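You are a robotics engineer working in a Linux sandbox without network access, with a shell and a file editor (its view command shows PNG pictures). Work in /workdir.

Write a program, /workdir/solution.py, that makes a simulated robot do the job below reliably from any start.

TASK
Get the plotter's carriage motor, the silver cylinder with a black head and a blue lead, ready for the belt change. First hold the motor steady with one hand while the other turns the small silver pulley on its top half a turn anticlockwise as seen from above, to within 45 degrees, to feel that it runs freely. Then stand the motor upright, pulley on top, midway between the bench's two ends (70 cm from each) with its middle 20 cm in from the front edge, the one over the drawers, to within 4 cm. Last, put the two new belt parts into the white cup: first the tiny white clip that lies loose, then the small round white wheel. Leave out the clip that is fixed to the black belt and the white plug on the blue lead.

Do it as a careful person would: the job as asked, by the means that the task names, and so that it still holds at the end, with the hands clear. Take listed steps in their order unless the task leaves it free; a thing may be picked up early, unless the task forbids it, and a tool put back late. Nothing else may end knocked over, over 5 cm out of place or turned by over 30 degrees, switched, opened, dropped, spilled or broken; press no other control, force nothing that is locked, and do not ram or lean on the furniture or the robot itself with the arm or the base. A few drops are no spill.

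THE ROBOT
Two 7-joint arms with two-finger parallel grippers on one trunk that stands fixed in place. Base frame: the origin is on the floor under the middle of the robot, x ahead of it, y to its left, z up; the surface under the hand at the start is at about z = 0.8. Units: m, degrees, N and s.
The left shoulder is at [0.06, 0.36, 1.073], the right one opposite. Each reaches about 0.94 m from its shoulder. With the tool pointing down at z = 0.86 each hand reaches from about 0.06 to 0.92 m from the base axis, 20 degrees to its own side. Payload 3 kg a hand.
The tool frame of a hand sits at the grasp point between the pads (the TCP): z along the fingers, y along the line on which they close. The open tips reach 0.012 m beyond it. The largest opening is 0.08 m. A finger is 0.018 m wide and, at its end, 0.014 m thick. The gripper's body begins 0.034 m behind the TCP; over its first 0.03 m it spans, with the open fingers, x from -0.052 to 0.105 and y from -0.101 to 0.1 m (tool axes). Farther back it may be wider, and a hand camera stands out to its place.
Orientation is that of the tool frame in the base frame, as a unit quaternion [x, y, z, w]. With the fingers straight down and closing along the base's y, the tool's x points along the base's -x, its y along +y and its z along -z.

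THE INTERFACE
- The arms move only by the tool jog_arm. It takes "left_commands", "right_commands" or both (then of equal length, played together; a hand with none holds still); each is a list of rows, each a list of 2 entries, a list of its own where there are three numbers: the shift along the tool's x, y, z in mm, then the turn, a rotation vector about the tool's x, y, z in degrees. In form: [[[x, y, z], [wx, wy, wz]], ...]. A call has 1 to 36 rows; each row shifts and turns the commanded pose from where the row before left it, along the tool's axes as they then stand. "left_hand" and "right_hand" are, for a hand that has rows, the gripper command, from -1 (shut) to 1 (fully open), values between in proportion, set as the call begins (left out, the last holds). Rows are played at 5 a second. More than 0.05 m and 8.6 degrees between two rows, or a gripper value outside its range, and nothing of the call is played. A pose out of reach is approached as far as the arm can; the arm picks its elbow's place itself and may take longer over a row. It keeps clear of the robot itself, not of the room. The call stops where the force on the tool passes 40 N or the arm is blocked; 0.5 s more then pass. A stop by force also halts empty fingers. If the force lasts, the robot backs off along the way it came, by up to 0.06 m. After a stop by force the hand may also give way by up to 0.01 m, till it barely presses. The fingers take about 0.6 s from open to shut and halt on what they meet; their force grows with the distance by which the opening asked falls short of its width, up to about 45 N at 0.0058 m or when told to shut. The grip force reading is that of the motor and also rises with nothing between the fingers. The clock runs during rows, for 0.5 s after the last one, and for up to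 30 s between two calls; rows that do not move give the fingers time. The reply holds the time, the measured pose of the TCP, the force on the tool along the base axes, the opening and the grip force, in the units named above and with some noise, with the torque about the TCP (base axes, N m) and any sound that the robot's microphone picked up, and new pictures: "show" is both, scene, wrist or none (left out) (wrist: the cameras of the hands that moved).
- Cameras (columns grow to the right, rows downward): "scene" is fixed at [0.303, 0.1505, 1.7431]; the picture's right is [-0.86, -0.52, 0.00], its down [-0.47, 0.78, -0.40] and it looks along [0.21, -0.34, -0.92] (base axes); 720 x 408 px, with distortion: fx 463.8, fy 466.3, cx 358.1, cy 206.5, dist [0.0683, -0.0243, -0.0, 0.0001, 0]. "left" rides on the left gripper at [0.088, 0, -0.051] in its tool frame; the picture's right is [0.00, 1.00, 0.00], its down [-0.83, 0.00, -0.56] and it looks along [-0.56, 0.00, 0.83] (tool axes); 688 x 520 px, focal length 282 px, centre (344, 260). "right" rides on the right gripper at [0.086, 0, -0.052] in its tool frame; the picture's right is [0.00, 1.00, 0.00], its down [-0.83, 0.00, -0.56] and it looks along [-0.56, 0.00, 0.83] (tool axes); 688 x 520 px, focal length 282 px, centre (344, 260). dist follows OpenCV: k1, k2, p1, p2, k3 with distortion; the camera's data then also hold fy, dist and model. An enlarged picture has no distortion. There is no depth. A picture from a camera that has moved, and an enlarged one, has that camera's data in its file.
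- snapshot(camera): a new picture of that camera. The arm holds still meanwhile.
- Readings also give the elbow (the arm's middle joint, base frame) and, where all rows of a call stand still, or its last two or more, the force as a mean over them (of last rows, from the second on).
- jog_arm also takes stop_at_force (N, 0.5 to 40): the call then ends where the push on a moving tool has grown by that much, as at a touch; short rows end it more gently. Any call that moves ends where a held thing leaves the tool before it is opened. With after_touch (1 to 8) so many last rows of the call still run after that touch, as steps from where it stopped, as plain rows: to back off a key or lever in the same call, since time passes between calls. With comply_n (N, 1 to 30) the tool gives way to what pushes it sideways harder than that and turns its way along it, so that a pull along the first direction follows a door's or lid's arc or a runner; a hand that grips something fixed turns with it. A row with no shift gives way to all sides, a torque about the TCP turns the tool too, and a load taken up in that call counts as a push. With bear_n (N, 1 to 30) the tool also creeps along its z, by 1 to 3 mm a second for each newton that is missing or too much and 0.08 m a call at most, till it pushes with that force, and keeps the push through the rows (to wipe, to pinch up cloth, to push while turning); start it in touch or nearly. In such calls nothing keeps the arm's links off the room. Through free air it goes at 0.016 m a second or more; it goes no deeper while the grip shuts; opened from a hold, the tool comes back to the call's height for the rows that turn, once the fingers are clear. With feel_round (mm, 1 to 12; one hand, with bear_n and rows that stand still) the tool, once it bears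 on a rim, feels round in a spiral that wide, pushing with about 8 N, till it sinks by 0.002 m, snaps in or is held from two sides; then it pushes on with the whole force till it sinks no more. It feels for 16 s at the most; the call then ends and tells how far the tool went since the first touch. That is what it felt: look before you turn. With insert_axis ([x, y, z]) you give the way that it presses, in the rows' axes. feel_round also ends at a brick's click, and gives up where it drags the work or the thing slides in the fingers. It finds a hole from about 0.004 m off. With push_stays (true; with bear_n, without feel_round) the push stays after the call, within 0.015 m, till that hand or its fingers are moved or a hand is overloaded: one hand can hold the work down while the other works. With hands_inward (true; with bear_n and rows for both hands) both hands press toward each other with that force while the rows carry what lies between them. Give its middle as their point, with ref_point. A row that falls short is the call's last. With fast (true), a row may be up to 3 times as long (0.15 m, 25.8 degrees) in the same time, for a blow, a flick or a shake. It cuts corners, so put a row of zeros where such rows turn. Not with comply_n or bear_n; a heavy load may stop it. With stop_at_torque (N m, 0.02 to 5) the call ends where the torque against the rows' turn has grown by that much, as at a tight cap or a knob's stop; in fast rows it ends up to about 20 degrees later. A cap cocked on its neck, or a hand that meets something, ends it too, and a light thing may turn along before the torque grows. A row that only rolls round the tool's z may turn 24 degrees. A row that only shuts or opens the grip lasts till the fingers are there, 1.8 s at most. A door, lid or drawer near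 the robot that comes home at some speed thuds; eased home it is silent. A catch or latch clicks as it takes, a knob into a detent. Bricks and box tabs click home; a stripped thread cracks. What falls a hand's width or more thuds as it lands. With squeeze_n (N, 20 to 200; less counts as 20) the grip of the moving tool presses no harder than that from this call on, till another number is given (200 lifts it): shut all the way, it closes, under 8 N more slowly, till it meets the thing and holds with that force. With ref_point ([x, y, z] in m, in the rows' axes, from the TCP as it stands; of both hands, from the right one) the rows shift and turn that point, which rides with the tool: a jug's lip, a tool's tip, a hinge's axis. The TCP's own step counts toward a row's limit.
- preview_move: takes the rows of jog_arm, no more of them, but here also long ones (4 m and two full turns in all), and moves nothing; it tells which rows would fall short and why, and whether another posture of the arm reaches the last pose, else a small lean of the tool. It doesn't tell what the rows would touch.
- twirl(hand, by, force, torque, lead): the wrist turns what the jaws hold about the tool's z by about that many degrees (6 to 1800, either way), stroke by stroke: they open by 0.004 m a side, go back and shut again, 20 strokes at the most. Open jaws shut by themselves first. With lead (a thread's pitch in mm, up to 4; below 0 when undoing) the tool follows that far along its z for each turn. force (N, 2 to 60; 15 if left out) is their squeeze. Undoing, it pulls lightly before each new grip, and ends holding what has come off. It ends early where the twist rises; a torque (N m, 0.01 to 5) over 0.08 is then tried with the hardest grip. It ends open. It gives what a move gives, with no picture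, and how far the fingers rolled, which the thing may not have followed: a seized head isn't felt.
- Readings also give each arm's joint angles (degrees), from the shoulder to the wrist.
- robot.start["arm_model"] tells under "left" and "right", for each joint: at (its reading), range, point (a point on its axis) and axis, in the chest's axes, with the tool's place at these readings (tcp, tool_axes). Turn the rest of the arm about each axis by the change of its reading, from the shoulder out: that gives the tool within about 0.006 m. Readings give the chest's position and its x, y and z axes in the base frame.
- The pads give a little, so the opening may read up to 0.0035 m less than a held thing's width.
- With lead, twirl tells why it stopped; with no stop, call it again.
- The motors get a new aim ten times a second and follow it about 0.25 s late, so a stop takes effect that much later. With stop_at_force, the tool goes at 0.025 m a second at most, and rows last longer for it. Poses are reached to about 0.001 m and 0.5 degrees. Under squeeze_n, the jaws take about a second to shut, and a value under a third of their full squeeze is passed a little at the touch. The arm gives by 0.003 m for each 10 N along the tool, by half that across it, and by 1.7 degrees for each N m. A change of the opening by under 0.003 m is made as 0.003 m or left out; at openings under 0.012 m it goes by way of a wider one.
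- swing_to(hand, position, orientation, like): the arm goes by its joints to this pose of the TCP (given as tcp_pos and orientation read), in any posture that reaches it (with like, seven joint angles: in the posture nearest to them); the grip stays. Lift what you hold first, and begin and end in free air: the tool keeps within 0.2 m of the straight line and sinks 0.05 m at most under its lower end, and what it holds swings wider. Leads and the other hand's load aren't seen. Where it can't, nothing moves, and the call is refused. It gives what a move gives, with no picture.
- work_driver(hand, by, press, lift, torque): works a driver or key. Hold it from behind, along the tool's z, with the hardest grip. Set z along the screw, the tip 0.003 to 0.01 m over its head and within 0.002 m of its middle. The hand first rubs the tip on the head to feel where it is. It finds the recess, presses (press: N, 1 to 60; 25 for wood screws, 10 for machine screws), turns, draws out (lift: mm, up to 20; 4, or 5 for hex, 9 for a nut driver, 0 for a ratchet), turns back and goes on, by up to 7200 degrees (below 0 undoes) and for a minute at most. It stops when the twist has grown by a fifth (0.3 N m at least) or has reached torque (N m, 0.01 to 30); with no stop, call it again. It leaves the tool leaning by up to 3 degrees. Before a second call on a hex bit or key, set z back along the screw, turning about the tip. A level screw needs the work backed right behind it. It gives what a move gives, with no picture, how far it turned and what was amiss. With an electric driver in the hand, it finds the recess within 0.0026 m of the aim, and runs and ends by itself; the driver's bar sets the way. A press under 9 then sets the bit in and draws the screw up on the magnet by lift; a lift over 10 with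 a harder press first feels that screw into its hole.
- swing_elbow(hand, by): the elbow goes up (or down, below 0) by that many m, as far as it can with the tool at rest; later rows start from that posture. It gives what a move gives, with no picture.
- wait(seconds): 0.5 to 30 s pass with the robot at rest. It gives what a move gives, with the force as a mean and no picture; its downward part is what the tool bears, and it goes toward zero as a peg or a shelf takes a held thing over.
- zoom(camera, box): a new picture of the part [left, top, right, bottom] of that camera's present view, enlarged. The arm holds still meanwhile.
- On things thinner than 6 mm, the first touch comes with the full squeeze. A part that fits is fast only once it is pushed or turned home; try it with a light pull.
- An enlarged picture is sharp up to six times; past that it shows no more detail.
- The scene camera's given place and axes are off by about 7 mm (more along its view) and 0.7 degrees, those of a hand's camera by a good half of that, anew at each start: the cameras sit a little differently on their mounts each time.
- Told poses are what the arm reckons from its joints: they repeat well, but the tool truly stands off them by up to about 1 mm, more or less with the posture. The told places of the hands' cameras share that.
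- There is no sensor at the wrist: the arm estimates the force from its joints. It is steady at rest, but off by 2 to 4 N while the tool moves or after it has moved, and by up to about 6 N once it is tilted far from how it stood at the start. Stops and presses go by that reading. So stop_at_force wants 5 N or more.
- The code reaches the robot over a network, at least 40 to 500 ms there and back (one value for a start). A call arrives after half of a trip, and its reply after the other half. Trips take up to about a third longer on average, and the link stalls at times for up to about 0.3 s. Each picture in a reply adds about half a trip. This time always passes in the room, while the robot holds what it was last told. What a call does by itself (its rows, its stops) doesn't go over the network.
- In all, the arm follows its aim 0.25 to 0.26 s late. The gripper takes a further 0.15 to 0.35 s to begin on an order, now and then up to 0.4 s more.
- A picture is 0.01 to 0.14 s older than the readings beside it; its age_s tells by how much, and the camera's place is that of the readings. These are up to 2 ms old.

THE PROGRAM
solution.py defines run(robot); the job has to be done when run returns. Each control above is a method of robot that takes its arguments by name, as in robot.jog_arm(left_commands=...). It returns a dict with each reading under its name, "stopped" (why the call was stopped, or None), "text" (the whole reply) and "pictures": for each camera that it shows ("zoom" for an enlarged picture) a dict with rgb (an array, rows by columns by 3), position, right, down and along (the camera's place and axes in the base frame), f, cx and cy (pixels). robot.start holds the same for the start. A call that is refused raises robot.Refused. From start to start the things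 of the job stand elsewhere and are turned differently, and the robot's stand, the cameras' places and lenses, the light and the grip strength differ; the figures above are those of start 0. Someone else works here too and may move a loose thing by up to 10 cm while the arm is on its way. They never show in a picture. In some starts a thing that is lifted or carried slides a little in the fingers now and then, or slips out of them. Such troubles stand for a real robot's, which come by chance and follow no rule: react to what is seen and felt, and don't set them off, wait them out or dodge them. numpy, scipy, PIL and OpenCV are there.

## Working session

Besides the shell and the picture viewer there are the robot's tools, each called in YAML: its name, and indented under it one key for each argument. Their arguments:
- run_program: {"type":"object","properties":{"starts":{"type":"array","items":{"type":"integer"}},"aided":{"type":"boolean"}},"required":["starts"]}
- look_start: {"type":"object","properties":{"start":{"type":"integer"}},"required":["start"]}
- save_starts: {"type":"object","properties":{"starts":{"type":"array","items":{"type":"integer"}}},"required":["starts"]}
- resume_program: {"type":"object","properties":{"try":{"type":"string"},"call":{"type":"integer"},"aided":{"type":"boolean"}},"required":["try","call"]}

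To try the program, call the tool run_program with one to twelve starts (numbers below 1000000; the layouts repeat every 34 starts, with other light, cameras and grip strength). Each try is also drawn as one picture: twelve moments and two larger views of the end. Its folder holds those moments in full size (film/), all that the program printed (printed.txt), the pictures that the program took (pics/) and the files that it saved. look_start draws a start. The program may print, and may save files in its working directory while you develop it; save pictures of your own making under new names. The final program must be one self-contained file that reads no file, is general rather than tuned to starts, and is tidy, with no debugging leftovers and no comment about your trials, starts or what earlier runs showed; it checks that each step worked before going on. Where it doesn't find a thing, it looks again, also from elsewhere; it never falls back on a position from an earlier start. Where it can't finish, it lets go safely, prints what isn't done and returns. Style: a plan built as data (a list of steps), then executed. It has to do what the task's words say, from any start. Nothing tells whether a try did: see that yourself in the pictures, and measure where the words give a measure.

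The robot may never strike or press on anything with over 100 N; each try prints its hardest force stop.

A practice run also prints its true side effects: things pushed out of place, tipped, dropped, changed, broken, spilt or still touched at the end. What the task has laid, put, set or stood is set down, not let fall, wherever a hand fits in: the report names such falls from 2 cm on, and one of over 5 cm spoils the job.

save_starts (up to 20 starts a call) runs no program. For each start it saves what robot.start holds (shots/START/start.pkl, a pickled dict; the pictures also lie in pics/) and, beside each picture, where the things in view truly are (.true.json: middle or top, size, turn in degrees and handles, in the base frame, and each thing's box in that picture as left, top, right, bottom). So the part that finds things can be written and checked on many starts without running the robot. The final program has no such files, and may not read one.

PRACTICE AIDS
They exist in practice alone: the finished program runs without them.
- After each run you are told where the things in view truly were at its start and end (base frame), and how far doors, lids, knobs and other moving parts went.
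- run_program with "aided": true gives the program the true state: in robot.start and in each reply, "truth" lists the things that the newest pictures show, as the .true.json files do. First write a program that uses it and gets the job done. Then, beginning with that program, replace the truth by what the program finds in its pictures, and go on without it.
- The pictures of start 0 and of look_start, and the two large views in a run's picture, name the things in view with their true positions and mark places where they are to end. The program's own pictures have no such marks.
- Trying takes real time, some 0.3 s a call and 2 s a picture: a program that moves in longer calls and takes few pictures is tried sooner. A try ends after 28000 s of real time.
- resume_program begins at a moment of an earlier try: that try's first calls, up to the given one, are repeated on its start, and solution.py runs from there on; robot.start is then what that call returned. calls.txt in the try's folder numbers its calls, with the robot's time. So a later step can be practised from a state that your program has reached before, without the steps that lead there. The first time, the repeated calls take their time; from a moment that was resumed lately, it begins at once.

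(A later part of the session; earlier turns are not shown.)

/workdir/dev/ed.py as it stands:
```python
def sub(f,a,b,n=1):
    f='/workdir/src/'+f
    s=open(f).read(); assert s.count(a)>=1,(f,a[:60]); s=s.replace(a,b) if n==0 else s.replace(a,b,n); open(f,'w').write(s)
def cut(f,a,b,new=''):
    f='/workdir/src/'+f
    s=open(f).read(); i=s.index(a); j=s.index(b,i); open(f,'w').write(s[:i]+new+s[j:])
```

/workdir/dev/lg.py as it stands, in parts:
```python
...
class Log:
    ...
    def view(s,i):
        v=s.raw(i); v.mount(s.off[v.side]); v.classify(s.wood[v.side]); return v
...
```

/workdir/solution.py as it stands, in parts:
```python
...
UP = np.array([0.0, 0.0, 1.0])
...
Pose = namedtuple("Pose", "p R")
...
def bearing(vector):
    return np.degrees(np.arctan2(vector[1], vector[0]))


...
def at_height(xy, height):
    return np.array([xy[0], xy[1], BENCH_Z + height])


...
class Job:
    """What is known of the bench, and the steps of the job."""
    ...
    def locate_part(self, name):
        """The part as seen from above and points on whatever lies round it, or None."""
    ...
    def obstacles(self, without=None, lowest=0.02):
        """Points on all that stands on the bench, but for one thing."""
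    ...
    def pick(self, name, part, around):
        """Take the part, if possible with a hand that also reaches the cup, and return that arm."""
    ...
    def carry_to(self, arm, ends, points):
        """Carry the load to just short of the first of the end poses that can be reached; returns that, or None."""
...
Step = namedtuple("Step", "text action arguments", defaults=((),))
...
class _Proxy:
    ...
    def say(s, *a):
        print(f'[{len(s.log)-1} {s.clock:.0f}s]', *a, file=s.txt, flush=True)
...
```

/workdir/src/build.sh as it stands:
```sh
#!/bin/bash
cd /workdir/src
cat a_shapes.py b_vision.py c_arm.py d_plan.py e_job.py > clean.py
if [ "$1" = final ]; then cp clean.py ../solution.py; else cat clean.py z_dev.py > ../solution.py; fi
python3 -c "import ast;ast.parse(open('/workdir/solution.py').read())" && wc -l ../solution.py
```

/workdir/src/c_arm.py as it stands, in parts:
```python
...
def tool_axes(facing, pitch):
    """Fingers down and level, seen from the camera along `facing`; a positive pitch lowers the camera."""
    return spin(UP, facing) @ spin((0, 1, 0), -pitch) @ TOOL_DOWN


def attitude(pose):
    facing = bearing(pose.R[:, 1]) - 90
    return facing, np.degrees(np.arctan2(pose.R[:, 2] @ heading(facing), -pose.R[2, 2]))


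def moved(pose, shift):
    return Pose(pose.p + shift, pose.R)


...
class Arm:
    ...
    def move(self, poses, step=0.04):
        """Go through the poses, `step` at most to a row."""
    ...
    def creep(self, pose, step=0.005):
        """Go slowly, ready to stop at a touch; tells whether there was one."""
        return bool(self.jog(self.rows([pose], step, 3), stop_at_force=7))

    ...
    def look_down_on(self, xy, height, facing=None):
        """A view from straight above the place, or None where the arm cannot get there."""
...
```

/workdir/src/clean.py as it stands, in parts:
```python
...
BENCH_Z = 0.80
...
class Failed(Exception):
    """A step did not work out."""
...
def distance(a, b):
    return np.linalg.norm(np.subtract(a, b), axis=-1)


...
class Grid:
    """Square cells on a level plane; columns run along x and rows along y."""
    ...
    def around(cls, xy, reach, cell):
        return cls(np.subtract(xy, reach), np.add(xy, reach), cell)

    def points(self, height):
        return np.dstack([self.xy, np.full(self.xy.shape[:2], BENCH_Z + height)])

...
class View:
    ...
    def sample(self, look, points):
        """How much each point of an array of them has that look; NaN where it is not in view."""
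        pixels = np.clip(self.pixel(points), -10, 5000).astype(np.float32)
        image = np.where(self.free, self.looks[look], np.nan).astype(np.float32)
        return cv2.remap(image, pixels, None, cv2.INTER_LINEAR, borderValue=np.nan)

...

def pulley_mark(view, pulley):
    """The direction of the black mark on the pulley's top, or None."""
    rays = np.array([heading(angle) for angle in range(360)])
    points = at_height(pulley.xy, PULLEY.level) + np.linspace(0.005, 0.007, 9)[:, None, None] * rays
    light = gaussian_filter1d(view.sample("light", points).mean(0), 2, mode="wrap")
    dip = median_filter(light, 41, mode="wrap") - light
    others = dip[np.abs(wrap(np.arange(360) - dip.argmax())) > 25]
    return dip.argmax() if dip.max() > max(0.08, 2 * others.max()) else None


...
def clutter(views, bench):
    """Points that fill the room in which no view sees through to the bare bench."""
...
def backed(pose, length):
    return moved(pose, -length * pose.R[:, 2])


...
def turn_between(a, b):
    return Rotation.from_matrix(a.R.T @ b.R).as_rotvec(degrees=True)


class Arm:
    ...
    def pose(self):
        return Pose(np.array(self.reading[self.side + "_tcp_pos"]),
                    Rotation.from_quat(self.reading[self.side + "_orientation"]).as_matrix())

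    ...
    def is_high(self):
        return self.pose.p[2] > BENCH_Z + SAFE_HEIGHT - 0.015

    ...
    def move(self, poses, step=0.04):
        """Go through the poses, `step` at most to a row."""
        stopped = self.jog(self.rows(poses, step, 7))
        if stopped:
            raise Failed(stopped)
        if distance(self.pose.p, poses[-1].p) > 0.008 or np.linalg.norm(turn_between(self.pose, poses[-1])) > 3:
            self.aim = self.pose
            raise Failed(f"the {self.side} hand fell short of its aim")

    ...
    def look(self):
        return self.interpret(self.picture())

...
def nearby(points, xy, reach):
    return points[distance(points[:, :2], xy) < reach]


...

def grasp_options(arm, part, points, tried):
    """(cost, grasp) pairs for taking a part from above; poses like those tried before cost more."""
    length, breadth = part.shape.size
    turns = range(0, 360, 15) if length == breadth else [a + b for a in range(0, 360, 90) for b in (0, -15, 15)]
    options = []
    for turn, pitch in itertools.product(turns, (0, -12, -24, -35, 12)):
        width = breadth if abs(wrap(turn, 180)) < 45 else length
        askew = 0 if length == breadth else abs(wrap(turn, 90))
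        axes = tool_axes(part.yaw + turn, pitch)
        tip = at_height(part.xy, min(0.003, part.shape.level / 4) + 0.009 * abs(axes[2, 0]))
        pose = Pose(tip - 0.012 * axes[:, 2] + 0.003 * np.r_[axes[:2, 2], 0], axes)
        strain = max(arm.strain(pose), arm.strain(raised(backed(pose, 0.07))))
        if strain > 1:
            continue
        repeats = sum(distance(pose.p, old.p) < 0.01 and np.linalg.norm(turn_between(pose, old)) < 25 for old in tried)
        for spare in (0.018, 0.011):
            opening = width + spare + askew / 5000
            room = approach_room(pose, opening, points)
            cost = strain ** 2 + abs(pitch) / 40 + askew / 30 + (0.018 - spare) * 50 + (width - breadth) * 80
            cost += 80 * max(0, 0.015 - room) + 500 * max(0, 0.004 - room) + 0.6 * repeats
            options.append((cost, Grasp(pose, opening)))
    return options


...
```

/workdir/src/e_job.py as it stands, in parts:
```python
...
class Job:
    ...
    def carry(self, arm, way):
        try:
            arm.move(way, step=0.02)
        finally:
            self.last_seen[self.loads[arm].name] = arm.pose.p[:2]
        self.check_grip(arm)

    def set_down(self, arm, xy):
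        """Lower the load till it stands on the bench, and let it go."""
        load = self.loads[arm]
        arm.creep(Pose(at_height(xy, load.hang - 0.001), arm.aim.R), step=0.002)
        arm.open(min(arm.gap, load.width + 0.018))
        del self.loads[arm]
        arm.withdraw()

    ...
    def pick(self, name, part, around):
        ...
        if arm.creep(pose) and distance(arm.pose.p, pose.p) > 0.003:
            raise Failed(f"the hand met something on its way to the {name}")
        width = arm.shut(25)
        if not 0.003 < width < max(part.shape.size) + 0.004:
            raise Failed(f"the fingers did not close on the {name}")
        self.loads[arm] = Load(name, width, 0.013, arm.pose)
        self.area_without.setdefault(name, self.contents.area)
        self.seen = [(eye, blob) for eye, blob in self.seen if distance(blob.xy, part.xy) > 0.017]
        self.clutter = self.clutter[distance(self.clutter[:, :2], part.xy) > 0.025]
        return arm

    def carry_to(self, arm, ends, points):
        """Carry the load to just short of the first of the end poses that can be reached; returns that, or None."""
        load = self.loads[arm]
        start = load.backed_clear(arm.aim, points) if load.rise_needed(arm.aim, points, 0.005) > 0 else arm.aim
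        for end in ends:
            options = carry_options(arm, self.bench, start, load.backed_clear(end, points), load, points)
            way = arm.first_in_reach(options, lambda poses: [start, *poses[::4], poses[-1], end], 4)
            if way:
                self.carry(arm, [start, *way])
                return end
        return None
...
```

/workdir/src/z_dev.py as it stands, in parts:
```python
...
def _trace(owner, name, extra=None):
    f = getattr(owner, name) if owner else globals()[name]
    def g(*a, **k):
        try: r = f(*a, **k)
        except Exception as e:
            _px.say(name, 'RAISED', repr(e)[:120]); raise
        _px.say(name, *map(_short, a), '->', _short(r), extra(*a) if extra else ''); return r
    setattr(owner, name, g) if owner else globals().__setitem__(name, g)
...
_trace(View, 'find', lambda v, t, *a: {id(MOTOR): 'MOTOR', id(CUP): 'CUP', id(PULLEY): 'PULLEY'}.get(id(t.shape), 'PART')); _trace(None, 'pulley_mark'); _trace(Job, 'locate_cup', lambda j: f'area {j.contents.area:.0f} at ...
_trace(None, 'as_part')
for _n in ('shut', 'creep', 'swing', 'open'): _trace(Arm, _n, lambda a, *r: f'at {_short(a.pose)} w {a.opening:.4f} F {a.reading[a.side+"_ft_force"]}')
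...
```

View /workdir/dev/m.png

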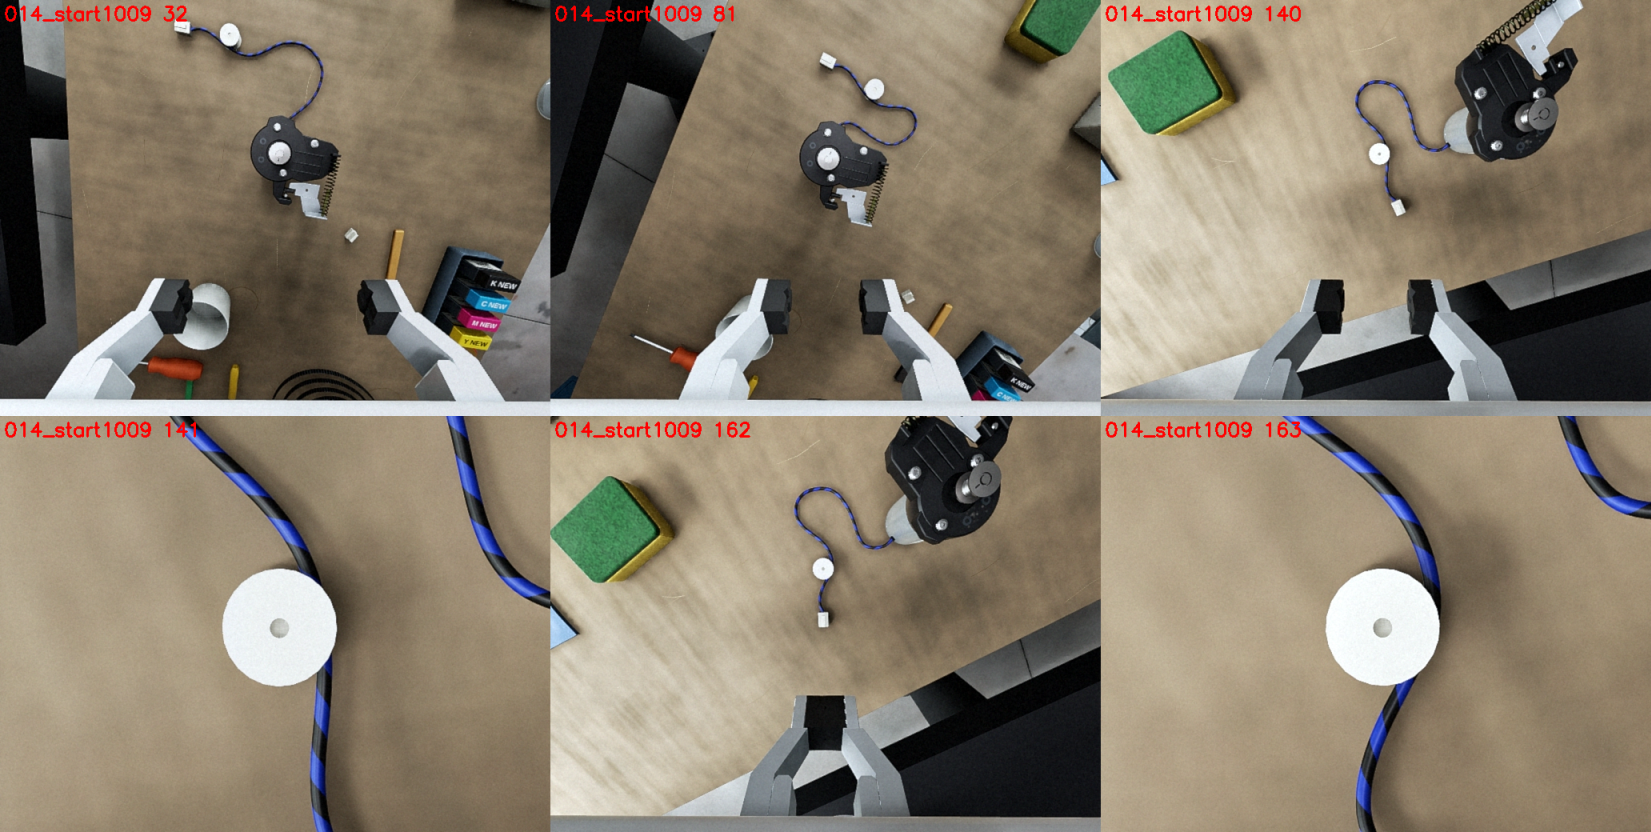

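```bash
cd /workdir/dev; cp -r ../src /tmp/src_014; cat > /tmp/e.py <<'E'
from ed import *
sub('c_arm.py','''        if distance(self.pose.p, poses[-1].p) > 0.008 or np.linalg.norm(turn_between(self.pose, poses[-1])) > 3:
''','''        slack = 3 if self.is_high() else 1
        if max(distance(self.pose.p, poses[-1].p) / 0.008, np.linalg.norm(turn_between(self.pose, poses[-1])) / 3) > slack:
''')
sub('d_plan.py','''def grasp_options(arm, part, points, tried):
    """(cost, grasp) pairs for taking a part from above; poses like those tried before cost more."""
    length, breadth = part.shape.size
''','''def is_hemmed_in(part, points):
    """Whether something, such as the motor's lead, lies so close that the closing fingers could trap it."""
    return len(nearby(points, part.xy, part.shape.size[0] / 2 + 0.011)) > 0


def grasp_options(arm, part, points, tried):
    """(cost, grasp) pairs for taking a part from above; poses like those tried before cost more."""
    length, breadth = part.shape.size
    if is_hemmed_in(part, points):
        tip_height, pitch_cost = min(0.0065, 0.6 * part.shape.level), 1 / 15
    else:
        tip_height, pitch_cost = min(0.003, part.shape.level / 4), 1 / 40
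''')
sub('d_plan.py','min(0.003, part.shape.level / 4) + 0.009 * abs(axes[2, 0]))','tip_height + 0.009 * abs(axes[2, 0]))')
sub('d_plan.py','''            cost = strain ** 2 + abs(pitch) / 40 + askew / 30 + (0.018 - spare) * 50 + (width - breadth) * 80
''','''            cost = strain ** 2 + abs(pitch) * pitch_cost + askew / 30 + (0.018 - spare) * 50 + (width - breadth) * 80
''')
sub('b_vision.py','''def pulley_mark(''','''def still_showing(view, points):
    """The share of the points at which the view does not show bare bench, give or take a few mm."""
    shifts = Grid.around((0, 0), 0.004, 0.002).points(-BENCH_Z).reshape(-1, 1, 3)
    return 1 - (view.sample("thing", points + shifts) < 0.5).all(0).mean()


def pulley_mark(''')
sub('e_job.py','''        self.clutter = self.clutter[distance(self.clutter[:, :2], part.xy) > 0.025]
        return arm
''','''        self.clutter = self.clutter[distance(self.clutter[:, :2], part.xy) > 0.025]
        if is_hemmed_in(part, around):
            self.lift_alone(arm, nearby(around, part.xy, 0.035))
        return arm

    def lift_alone(self, arm, neighbours):
        """Lift the load a little; if what lay beside it comes along, put it back."""
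        load = self.loads[arm]
        self.carry(arm, [backed(arm.aim, 0.04)])
        if still_showing(arm.look(), neighbours) < 0.6:
            self.set_down(arm, load.origin.p)
            raise Failed(f"something came up with the {load.name}")
''')
sub('z_dev.py',"_trace(None, 'as_part')","_trace(None, 'as_part'); _trace(None, 'still_showing')")
E
PYTHONPATH=. python3 /tmp/e.py; ../src/build.sh; awk 'length>120' ../src/clean.py; cat sm.py; cat x3.py x4.py
```

```text
1513 ../solution.py
        if max(distance(self.pose.p, poses[-1].p) / 0.008, np.linalg.norm(turn_between(self.pose, poses[-1])) / 3) > slack:
# one line per run: margins
import re,glob,sys,os,pickle,numpy as np
for f in sorted(sum((glob.glob(f'/workdir/runs/{p}*/log.txt') for p in sys.argv[1:]),[]),key=lambda f:(f.split('/')[3][:3],int(f.split('start')[1].split('/')[0]))):
    t=open(f).read(); o=[f.split('/')[3][1:]]
    loc=lambda n:[float(x) for x in re.findall(rf'locate _ {n} .*-> \(T\([^)]*s([-\d.]+)\)',t)]
    o.append('mot%.2f cup%.2f'%(min(loc('motor'),default=-1),min(loc('cup'),default=-1)))
    o.append('held%.2f'%min([float(x) for x in re.findall(r'0.0150 <11> -> T\([^)]*s([-\d.]+)\)',t)],default=-1))
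    o.append('pul%.2f'%min([float(x) for x in re.findall(r's([-\d.]+)\) PULLEY',t)],default=-1))
    o.append('mk'+''.join('-' if x=='None' else '+' for x in re.findall(r'pulley_mark .*-> (\S+)',t)))
    o.append('off'+','.join(x[:4] for x in re.findall(r'camera_offset .*,([-\d.]+)\) *$',t,re.M)))
    o.append('area'+','.join(re.findall(r'area (\d+)',t)))
    o.append('part'+','.join(re.findall(r'locate_part .*-> \(T\([^)]*s([-\d.]+)\)',t)))
    o.append('nofind%d surv%d stop%d'%(len(re.findall(r'locate_part .*-> None',t)),t.count('] survey'),t.count('STOP')))
    print(*o)

# experiment: slips injected into the carry of the parts
_carry = Job.carry; _left = {'clip': 2, 'wheel': 1}
def _slip_carry(job, arm, way):
    name = job.loads[arm].name
    if _left.get(name, 0) > 0 and len(way) > 4:
        _left[name] -= 1
        rng = np.random.default_rng(int(abs(arm.pose.p[0]) * 1e6))
        k = rng.integers(1, len(way)); arm.move(way[:k], step=0.02)
        arm.jog([STILL] * 4, **{arm.side + '_hand': 0}); arm.shut(25)
        job.robot.say('INJECTED', name, k, len(way), _short(arm.pose))
        job.last_seen[name] = arm.pose.p[:2]; job.check_grip(arm)
        way = way[k:]
    _carry(job, arm, way)
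Job.carry = _slip_carry

# experiment: motor slip, forced relay
_carry = Job.carry; _todo = {'motor', 'aside', 'left'}
def _slip_carry(job, arm, way):
    name = job.loads[arm].name
    if name == 'motor' and name in _todo:
        _todo.discard(name)
        k = len(way) // 2; arm.move(way[:k], step=0.02)
        arm.jog([STILL] * 3, **{arm.side + '_hand': 0.5})
        job.robot.say('INJECTED', name, k, len(way), _short(arm.pose))
        raise Failed('injected motor slip')
    _carry(job, arm, way)
Job.carry = _slip_carry
_ctc = Job.carry_to_cup
def _no_cup(job, arm):
    if 'aside' in _todo:
        _todo.discard('aside'); job.robot.say('INJECTED aside'); return None
    return _ctc(job, arm)
Job.carry_to_cup = _no_cup
_go = grasp_options; _pick = Job.pick
def _left_pick(job, name, part, around):
    global grasp_options
    if name == 'wheel' and 'left' in _todo:
        _todo.discard('left'); grasp_options = lambda arm, *a: _go(arm, *a) if arm.side == 'left' else []
    try: return _pick(job, name, part, around)
    finally: grasp_options = _go
Job.pick = _left_pick
```

```bash
cd /workdir/dev; cat > /tmp/e.py <<'E'
from ed import *
sub('c_arm.py','''        slack = 3 if self.is_high() else 1
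        if max(distance(self.pose.p, poses[-1].p) / 0.008, np.linalg.norm(turn_between(self.pose, poses[-1])) / 3) > slack:
''','''        miss = max(distance(self.pose.p, poses[-1].p) / 0.008, np.linalg.norm(turn_between(self.pose, poses[-1])) / 3)
        if miss > (3 if self.is_high() else 1):
''')
E
PYTHONPATH=. python3 /tmp/e.py
cat > x5.py <<'E'

# experiment: parts put against the lead first
_hem = is_hemmed_in; _go = grasp_options
def _against(job, name, push):
    global is_hemmed_in
    found = job.locate_part(name)
    if not found: raise Failed('x: not found')
    arm, view = job.look_down_on(job.motor.xy, 0.33)
    grid = Grid.around(job.motor.xy, 0.25, 0.002); pts = grid.points(0.002)
    blue = pts[view.sample('blue', pts) > 0.6][:, :2]
    rng = np.random.default_rng(int(job.motor.xy[0] * 1e4) + len(name))
    d = distance(blue, job.motor.xy)
    ok = [b for b, r in zip(blue, d) if 0.085 < r < 0.15 and len(blue[distance(blue, b) < 0.02]) > 6]
    c = ok[rng.integers(len(ok))]; near = blue[distance(blue, c) < 0.016]; c = near.mean(0)
    t = np.linalg.svd(near - c)[2][0]; n = np.array([-t[1], t[0]])
    if n @ (c - job.motor.xy) < 0: n = -n
    arm = job.pick(name, *found); load = job.loads[arm]
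    pitch = attitude(load.origin)[1]
    ends = [Pose(at_height(c + 0.024 * n, load.hang), tool_axes(bearing(n) + a, pitch)) for a in (180, 0)]
    end = job.carry_to(arm, ends, job.obstacles())
    if end is None: raise Failed('x: no way')
    arm.creep(moved(end, UP * 0.0005), step=0.002)
    arm.move([moved(end, np.r_[-push * n, 0.0005])], step=0.003)
    job.set_down(arm, arm.aim.p); job.last_seen[name] = arm.aim.p[:2] * 0 + c + (0.024 - push) * n
    job.tried.clear(); job.area_without.clear()
    job.robot.say('PLACED', name, c, n)
    if MODE == 'low':
        def once(arm, part, points, tried):
            global is_hemmed_in
            if len(tried) == 0: is_hemmed_in = lambda *a: False
            try: return _go(arm, part, points, tried)
            finally: is_hemmed_in = _hem
        globals()['grasp_options'] = once
PLAN = [Step('stock', Job.take_stock), Step('motor', Job.locate_motor), Step('x', _against, ('wheel', 0.024)),
        Step('wheel', Job.put_in_cup, ('wheel',)), Step('x2', _against, ('clip', 0.018)), Step('clip', Job.put_in_cup, ('clip',)),
        Step('motor', Job.locate_motor), Step('clear', Job.clear_hands)]
ATTEMPTS = 3
E
../src/build.sh; cat x5.py >> ../solution.py; echo "MODE = 'high'" >> ../solution.py; grep -h "as_part.*wheel -> T" ../runs/01[0-4]*/log.txt /dev/null | wc -l; grep "as_part.*-> T" ../runs/01[0-4]*/log.txt | awk -F, '{ if ($(NF-6)+0>1) print }' | cut -c1-170 | head -20
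```

```text
1513 ../solution.py
116
```

run_program:
  starts: [1012,1013,1014,1015,1016,1017]
  aided: true

```text
start 1012: the program ran to its end; ended at 159 s after 93 calls; force stops 0; side effects: none; picture: runs/015_start1012/film.png
truly, at the start (base frame, m): carriage motor middle [0.648, -0.066, 0.859], turned -90.0 degrees; motor pulley middle [0.633, -0.056, 0.92], turned to -0.0 degrees (shut 0.0, open 360.0); service bench top [0.67, -0.03, 0.8], turned -90.0 degrees; spare belt clip middle [0.664, -0.341, 0.81], turned -70.0 degrees; rinsing cup middle [0.551, -0.298, 0.828], turned 179.0 degrees; spare idler pulley middle [0.553, 0.14, 0.807], turned -98.0 degrees; left mount screw middle [0.627, -0.034, 0.908], turned -90.0 degrees; rear mount screw middle [0.664, -0.042, 0.908], turned -90.0 degrees; sponge middle [0.685, 0.25, 0.816]; star screwdriver middle [0.484, -0.45, 0.813], turned -90.0 degrees; right mount screw middle [0.64, -0.074, 0.908], turned -90.0 degrees; tension spring middle [0.686, -0.079, 0.912], turned -90.0 degrees; volts dial middle [0.844, 0.255, 0.861], turned to 0.0 degrees (shut 0.0, open 240.0); felt oiler middle [0.628, -0.505, 0.807], turned -87.0 degrees; motor lead middle [0.611, 0.048, 0.803]; tester power switch middle [0.839, 0.311, 0.855], turned to -12.0 degrees (shut -12.0, open 12.0)
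truly, at the end (base frame, m): carriage motor middle [0.648, -0.066, 0.859], turned -90.0 degrees; motor pulley middle [0.633, -0.056, 0.92], turned to -0.0 degrees (shut 0.0, open 360.0); service bench top [0.67, -0.03, 0.8], turned -90.0 degrees; spare belt clip middle [0.664, -0.341, 0.81], turned -70.0 degrees; rinsing cup middle [0.55, -0.297, 0.828], turned 178.0 degrees; spare idler pulley middle [0.562, -0.292, 0.811], turned 112.0 degrees; left mount screw middle [0.627, -0.034, 0.908], turned -90.0 degrees; right mount screw middle [0.64, -0.074, 0.908], turned -90.0 degrees; rear mount screw middle [0.664, -0.042, 0.908], turned -90.0 degrees; tension spring middle [0.686, -0.079, 0.912], turned -90.0 degrees; motor lead middle [0.614, 0.043, 0.803]; motor lead plug middle [0.498, 0.065, 0.806], turned 82.0 degrees; sponge middle [0.685, 0.25, 0.816]; dusting brush middle [0.845, -0.221, 0.804], turned -82.0 degrees; volts dial middle [0.844, 0.255, 0.861], turned to 0.0 degrees (shut 0.0, open 240.0); motor tester middle [0.865, 0.25, 0.829], turned -90.0 degrees
truly, parts that move: motor pulley turns from 0 (shut) to 360 (open) degrees: -0 at the start, -0 to -0 on the way, -0 at the end; volts dial turns from 0 (shut) to 240 (open) degrees: 0 at the start, 0 to 0 on the way, 0 at the end; tester power switch turns from -12 (shut) to 12 (open) degrees: -12 at the start, -12 to -12 on the way, -12 at the end; middle bench drawer slides from 0 (shut) to 330 (open) mm: 0 at the start, 0 to 0 on the way, 0 at the end; right bench drawer slides from 0 (shut) to 330 (open) mm: 0 at the start, 0 to 0 on the way, 0 at the end; left bench drawer slides from 0 (shut) to 330 (open) mm: 0 at the start, 0 to 0 on the way, 0 at the end
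Traceback (most recent call last):
  File "solution.py", line 1509, in run
    try: _run(_px)
         ~~~~^^^^^
  File "solution.py", line 1438, in run
    trouble = attempt(job, step.action, *step.arguments)
  File "solution.py", line 1428, in attempt
    action(job, *arguments)
    ~~~~~~^^^^^^^^^^^^^^^^^
  File "solution.py", line 1527, in _against
    c = ok[rng.integers(len(ok))]; near = blue[distance(blue, c) < 0.016]; c = near.mean(0)
           ~~~~~~~~~~~~^^^^^^^^^
  File "numpy/random/_generator.pyx", line 677, in numpy.random._generator.Generator.integers
  File "numpy/random/_bounded_integers.pyx", line 1334, in numpy.random._bounded_integers._rand_int64
ValueError: high <= 0
clock 159 calls 94 real 420

start 1013: the program ran to its end; ended at 242 s after 145 calls; force stops 0; side effects: none; picture: runs/015_start1013/film.png
truly, at the start (base frame, m): carriage motor middle [0.647, -0.066, 0.859], turned -90.0 degrees; motor pulley middle [0.633, -0.056, 0.92], turned to -0.0 degrees (shut 0.0, open 360.0); service bench top [0.67, -0.03, 0.8], turned -90.0 degrees; spare belt clip middle [0.614, -0.409, 0.81], turned -17.0 degrees; rinsing cup middle [0.541, -0.301, 0.828], turned 114.0 degrees; spare idler pulley middle [0.551, 0.076, 0.807], turned -15.0 degrees; star screwdriver middle [0.484, -0.45, 0.813], turned -90.0 degrees; left mount screw middle [0.627, -0.034, 0.908], turned -90.0 degrees; motor lead plug middle [0.491, 0.068, 0.806], turned 88.0 degrees; right mount screw middle [0.64, -0.074, 0.908], turned -90.0 degrees; rear mount screw middle [0.664, -0.042, 0.908], turned -90.0 degrees; felt oiler middle [0.628, -0.505, 0.807], turned -87.0 degrees; tension spring middle [0.686, -0.08, 0.912], turned -90.0 degrees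; foam swab middle [0.547, -0.533, 0.806], turned -90.0 degrees; motor lead middle [0.61, 0.047, 0.803]; right bench drawer middle [0.509, -0.451, 0.691], slid to 0.0 (shut 0.0, open 0.33)
truly, at the end (base frame, m): carriage motor middle [0.648, -0.067, 0.859], turned -86.0 degrees; motor pulley middle [0.632, -0.058, 0.92], turned to 0.0 degrees (shut 0.0, open 360.0); service bench top [0.67, -0.03, 0.8], turned -90.0 degrees; spare belt clip middle [0.55, -0.307, 0.808], turned -70.0 degrees; rinsing cup middle [0.541, -0.301, 0.828], turned 114.0 degrees; spare idler pulley middle [0.533, -0.296, 0.811], turned -121.0 degrees; star screwdriver middle [0.484, -0.45, 0.813], turned -90.0 degrees; cover screw middle [0.52, -0.653, 0.807], turned -135.0 degrees; foam swab middle [0.547, -0.533, 0.806], turned -90.0 degrees; steel parts dish middle [0.53, -0.65, 0.813], turned -90.0 degrees; cover screw middle [0.539, -0.628, 0.807], turned -130.0 degrees; cover screw middle [0.54, -0.669, 0.807], turned 100.0 degrees; felt oiler middle [0.628, -0.505, 0.807], turned -87.0 degrees
truly, parts that move: motor pulley turns from 0 (shut) to 360 (open) degrees: -0 at the start, -0 to -0 on the way, 0 at the end; right bench drawer slides from 0 (shut) to 330 (open) mm: 0 at the start, 0 to 0 on the way, 0 at the end; volts dial turns from 0 (shut) to 240 (open) degrees: 0 at the start, 0 to 0 on the way, 0 at the end; tester power switch turns from -12 (shut) to 12 (open) degrees: -12 at the start, -12 to -12 on the way, -12 at the end; middle bench drawer slides from 0 (shut) to 330 (open) mm: 0 at the start, 0 to 0 on the way, 0 at the end
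The job is done.
clock 242 calls 146 real 641

start 1014: the program ran to its end; ended at 256 s after 116 calls; force stops 3, the hardest at 42 N; side effects: none; picture: runs/015_start1014/film.png
truly, at the start (base frame, m): carriage motor middle [0.677, -0.079, 0.859], turned -103.0 degrees; motor pulley middle [0.665, -0.066, 0.92], turned to -0.0 degrees (shut 0.0, open 360.0); service bench top [0.72, -0.03, 0.8], turned -90.0 degrees; spare belt clip middle [0.584, -0.156, 0.81], turned 4.0 degrees; rinsing cup middle [0.744, -0.337, 0.828], turned 108.0 degrees; spare idler pulley middle [0.6, 0.284, 0.807], turned 109.0 degrees; left mount screw middle [0.664, -0.043, 0.908], turned -103.0 degrees; sponge middle [0.735, 0.25, 0.816]; motor lead plug middle [0.557, 0.088, 0.806], turned 77.0 degrees; rear mount screw middle [0.698, -0.06, 0.908], turned -103.0 degrees; motor lead middle [0.668, 0.04, 0.803]; tension spring middle [0.711, -0.101, 0.912], turned -103.0 degrees; volts dial middle [0.894, 0.255, 0.861], turned to 0.0 degrees (shut 0.0, open 240.0); star screwdriver middle [0.534, -0.45, 0.813], turned -90.0 degrees; tester power switch middle [0.889, 0.311, 0.855], turned to -12.0 degrees (shut -12.0, open 12.0)
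truly, at the end (base frame, m): carriage motor middle [0.675, -0.078, 0.859], turned -104.0 degrees; motor pulley middle [0.664, -0.065, 0.92], turned to -0.1 degrees (shut 0.0, open 360.0); service bench top [0.72, -0.03, 0.8], turned -90.0 degrees; spare belt clip middle [0.584, -0.156, 0.81], turned 4.0 degrees; rinsing cup middle [0.744, -0.337, 0.828], turned 108.0 degrees; spare idler pulley middle [0.566, -0.021, 0.807], turned 93.0 degrees; left mount screw middle [0.663, -0.042, 0.908], turned -104.0 degrees; right mount screw middle [0.666, -0.084, 0.908], turned -104.0 degrees; rear mount screw middle [0.697, -0.059, 0.908], turned -104.0 degrees; tension spring middle [0.71, -0.1, 0.912], turned -104.0 degrees; motor lead plug middle [0.557, 0.088, 0.806], turned 77.0 degrees; motor lead middle [0.667, 0.04, 0.803]; middle bench drawer middle [0.56, -0.03, 0.691], slid to 0.0 (shut 0.0, open 0.33); sponge middle [0.735, 0.25, 0.816]; dusting brush middle [0.895, -0.222, 0.804], turned -82.0 degrees
truly, parts that move: motor pulley turns from 0 (shut) to 360 (open) degrees: -0 at the start, -0.1 to 0.9 on the way, -0.1 at the end; volts dial turns from 0 (shut) to 240 (open) degrees: 0 at the start, 0 to 0 on the way, 0 at the end; tester power switch turns from -12 (shut) to 12 (open) degrees: -12 at the start, -12 to -12 on the way, -12 at the end; middle bench drawer slides from 0 (shut) to 330 (open) mm: 0 at the start, 0 to 0 on the way, 0 at the end; left bench drawer slides from 0 (shut) to 330 (open) mm: 0 at the start, 0 to 0 on the way, 0 at the end
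x: stopped in row 13 (right hand): the force on the tool passed its limit at 41 N (the readings are from after the stop); the commanded pose is now the measured one
x: stopped in row 13 (right hand): the force on the tool passed its limit at 41 N (the readings are from after the stop); the commanded pose is now the measured one
x: stopped in row 11 (right hand): the force on the tool passed its limit at 42 N (the readings are from after the stop); the commanded pose is now the measured one
Not done: x; wheel; x2; clip; motor; clear
clock 256 calls 117 real 623

start 1015: the program ran to its end; ended at 406 s after 289 calls; force stops 1, the hardest at 40 N; side effects: cup was pushed out of place; motor plug is still touched; cup is still touched; picture: runs/015_start1015/film.png
truly, at the start (base frame, m): carriage motor middle [0.597, -0.066, 0.859], turned -90.0 degrees; motor pulley middle [0.583, -0.056, 0.92], turned to -0.0 degrees (shut 0.0, open 360.0); service bench top [0.62, -0.03, 0.8], turned -90.0 degrees; spare belt clip middle [0.571, -0.287, 0.81], turned -63.0 degrees; rinsing cup middle [0.611, -0.194, 0.828], turned 128.0 degrees; spare idler pulley middle [0.49, 0.068, 0.807], turned -88.0 degrees; left mount screw middle [0.577, -0.034, 0.908], turned -90.0 degrees; rear mount screw middle [0.614, -0.042, 0.908], turned -90.0 degrees; right mount screw middle [0.59, -0.074, 0.908], turned -90.0 degrees; tension spring middle [0.636, -0.08, 0.912], turned -90.0 degrees; motor lead middle [0.559, 0.049, 0.808]; sponge middle [0.635, 0.25, 0.816]; motor lead plug middle [0.442, 0.069, 0.806], turned 90.0 degrees; volts dial middle [0.794, 0.255, 0.861], turned to 0.0 degrees (shut 0.0, open 240.0); lid middle [0.935, 0.08, 0.943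], turned -90.0 degrees; tester power switch middle [0.789, 0.311, 0.855], turned to -12.0 degrees (shut -12.0, open 12.0)
truly, at the end (base frame, m): carriage motor middle [0.582, -0.093, 0.859], turned 32.0 degrees; motor pulley middle [0.581, -0.111, 0.92], turned to -0.0 degrees (shut 0.0, open 360.0); service bench top [0.62, -0.03, 0.8], turned -90.0 degrees; spare belt clip middle [0.396, -0.089, 0.815], turned -40.0 degrees; rinsing cup middle [0.402, -0.081, 0.828], turned 125.0 degrees; spare idler pulley middle [0.411, -0.067, 0.811], turned -176.0 degrees; motor lead middle [0.466, -0.081, 0.825]; plotter mains plug middle [0.962, 0.45, 0.937], turned -90.0 degrees; middle bench drawer middle [0.46, -0.03, 0.691], slid to 0.0 (shut 0.0, open 0.33); tester power switch middle [0.789, 0.311, 0.855], turned to -12.0 degrees (shut -12.0, open 12.0); tension spring middle [0.573, -0.053, 0.912], turned 32.0 degrees; motor tester cord middle [0.867, 0.449, 0.808]; volts dial middle [0.794, 0.255, 0.861], turned to 0.0 degrees (shut 0.0, open 240.0); motor tester plug middle [0.903, 0.55, 0.878], turned -90.0 degrees; motor tester middle [0.815, 0.25, 0.829], turned -90.0 degrees; blue rag middle [0.677, 0.503, 0.803], its own corners [[0.567, 0.619, 0.803], [0.578, 0.382, 0.803], [0.779, 0.39, 0.803], [0.768, 0.626, 0.803]], 100% lying open
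truly, parts that move: motor pulley turns from 0 (shut) to 360 (open) degrees: -0 at the start, -0 to -0 on the way, -0 at the end; volts dial turns from 0 (shut) to 240 (open) degrees: 0 at the start, 0 to 0 on the way, 0 at the end; tester power switch turns from -12 (shut) to 12 (open) degrees: -12 at the start, -12 to -12 on the way, -12 at the end; middle bench drawer slides from 0 (shut) to 330 (open) mm: 0 at the start, 0 to 0 on the way, 0 at the end; right bench drawer slides from 0 (shut) to 330 (open) mm: 0 at the start, 0 to 0 on the way, 0 at the end; left bench drawer slides from 0 (shut) to 330 (open) mm: 0 at the start, 0 to 0 on the way, 0 at the end
x2: the right hand fell short of its aim
x2: x: not found
x2: x: not found
Not done: x2; clip; motor; clear
clock 406 calls 290 real 1200

start 1016: the program ran to its end; ended at 824 s after 470 calls; force stops 0; side effects: motor tipped; picture: runs/015_start1016/film.png
truly, at the start (base frame, m): carriage motor middle [0.698, -0.066, 0.859], turned -90.0 degrees; motor pulley middle [0.683, -0.056, 0.92], turned to -0.0 degrees (shut 0.0, open 360.0); service bench top [0.72, -0.03, 0.8], turned -90.0 degrees; spare belt clip middle [0.524, -0.329, 0.81], turned -141.0 degrees; rinsing cup middle [0.613, -0.29, 0.828], turned -87.0 degrees; spare idler pulley middle [0.606, 0.245, 0.807], turned -80.0 degrees; left mount screw middle [0.677, -0.034, 0.908], turned -90.0 degrees; rear mount screw middle [0.714, -0.042, 0.908], turned -90.0 degrees; right mount screw middle [0.69, -0.074, 0.908], turned -90.0 degrees; motor lead plug middle [0.542, 0.069, 0.806], turned 90.0 degrees; tension spring middle [0.736, -0.079, 0.912], turned -90.0 degrees; motor lead middle [0.661, 0.048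, 0.803]; star screwdriver middle [0.534, -0.45, 0.813], turned -90.0 degrees; sponge middle [0.735, 0.25, 0.816]; foam swab middle [0.598, -0.533, 0.806], turned -90.0 degrees; felt oiler middle [0.678, -0.505, 0.807], turned -87.0 degrees
truly, at the end (base frame, m): carriage motor middle [0.766, -0.035, 0.837], turned -65.0 degrees; motor pulley middle [0.815, 0.005, 0.832], turned to -0.0 degrees (shut 0.0, open 360.0); service bench top [0.72, -0.03, 0.8], turned -90.0 degrees; spare belt clip middle [0.618, -0.309, 0.808], turned -74.0 degrees; rinsing cup middle [0.612, -0.291, 0.828], turned -88.0 degrees; spare idler pulley middle [0.619, -0.284, 0.811], turned 152.0 degrees; star screwdriver middle [0.534, -0.45, 0.813], turned -90.0 degrees; cover screw middle [0.57, -0.653, 0.807], turned -135.0 degrees; foam swab middle [0.598, -0.533, 0.806], turned -90.0 degrees; steel parts dish middle [0.58, -0.65, 0.813], turned -90.0 degrees; cover screw middle [0.589, -0.628, 0.807], turned -130.0 degrees
truly, parts that move: motor pulley turns from 0 (shut) to 360 (open) degrees: -0 at the start, -0 to -0 on the way, -0 at the end; volts dial turns from 0 (shut) to 240 (open) degrees: 0 at the start, 0 to 0 on the way, 0 at the end; tester power switch turns from -12 (shut) to 12 (open) degrees: -12 at the start, -12 to -12 on the way, -12 at the end; middle bench drawer slides from 0 (shut) to 330 (open) mm: 0 at the start, 0 to 0 on the way, 0 at the end; left bench drawer slides from 0 (shut) to 330 (open) mm: 0 at the start, 0 to 0 on the way, 0 at the end; right bench drawer slides from 0 (shut) to 330 (open) mm: 0 at the start, 0 to 0 on the way, 0 at the end
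motor: the motor was not found
motor: the motor was not found
motor: the motor was not found
Not done: motor; clear
clock 824 calls 471 real 2034

start 1017: the program ran to its end; ended at 312 s after 194 calls; force stops 0; side effects: none; picture: runs/015_start1017/film.png
truly, at the start (base frame, m): carriage motor middle [0.648, -0.016, 0.859], turned -90.0 degrees; motor pulley middle [0.633, -0.006, 0.92], turned to -0.0 degrees (shut 0.0, open 360.0); service bench top [0.67, 0.02, 0.8], turned -90.0 degrees; spare belt clip middle [0.723, -0.08, 0.81], turned 54.0 degrees; rinsing cup middle [0.605, -0.272, 0.828], turned 14.0 degrees; spare idler pulley middle [0.568, 0.317, 0.807], turned 53.0 degrees; right mount screw middle [0.64, -0.024, 0.908], turned -90.0 degrees; left mount screw middle [0.627, 0.016, 0.908], turned -90.0 degrees; tension spring middle [0.686, -0.029, 0.912], turned -90.0 degrees; rear mount screw middle [0.664, 0.008, 0.908], turned -90.0 degrees; star screwdriver middle [0.484, -0.4, 0.813], turned -90.0 degrees; felt oiler middle [0.628, -0.455, 0.807], turned -87.0 degrees; motor lead plug middle [0.492, 0.119, 0.806], turned 90.0 degrees; motor lead middle [0.611, 0.098, 0.803]; foam swab middle [0.548, -0.483, 0.806], turned -90.0 degrees; dusting brush middle [0.845, -0.171, 0.804], turned -82.0 degrees
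truly, at the end (base frame, m): carriage motor middle [0.648, -0.016, 0.859], turned -90.0 degrees; motor pulley middle [0.633, -0.006, 0.92], turned to -0.0 degrees (shut 0.0, open 360.0); service bench top [0.67, 0.02, 0.8], turned -90.0 degrees; spare belt clip middle [0.598, -0.254, 0.808], turned -74.0 degrees; rinsing cup middle [0.603, -0.272, 0.828], turned 15.0 degrees; spare idler pulley middle [0.601, -0.284, 0.811], turned 37.0 degrees; cover screw middle [0.52, -0.603, 0.807], turned -135.0 degrees; steel parts dish middle [0.53, -0.6, 0.813], turned -90.0 degrees; cover screw middle [0.539, -0.578, 0.807], turned -130.0 degrees; cover screw middle [0.54, -0.619, 0.807], turned 100.0 degrees; foam swab middle [0.548, -0.483, 0.806], turned -90.0 degrees; star screwdriver middle [0.484, -0.4, 0.813], turned -90.0 degrees
truly, parts that move: motor pulley turns from 0 (shut) to 360 (open) degrees: -0 at the start, -0 to -0 on the way, -0 at the end; volts dial turns from 0 (shut) to 240 (open) degrees: 0 at the start, 0 to 0 on the way, 0 at the end; tester power switch turns from -12 (shut) to 12 (open) degrees: -12 at the start, -12 to -12 on the way, -12 at the end; middle bench drawer slides from 0 (shut) to 330 (open) mm: 0 at the start, 0 to 0 on the way, 0 at the end
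x2: stopped in row 18 (right hand): the held thing left the tool; the commanded pose is now the measured one
The job is done.
clock 312 calls 195 real 767
```

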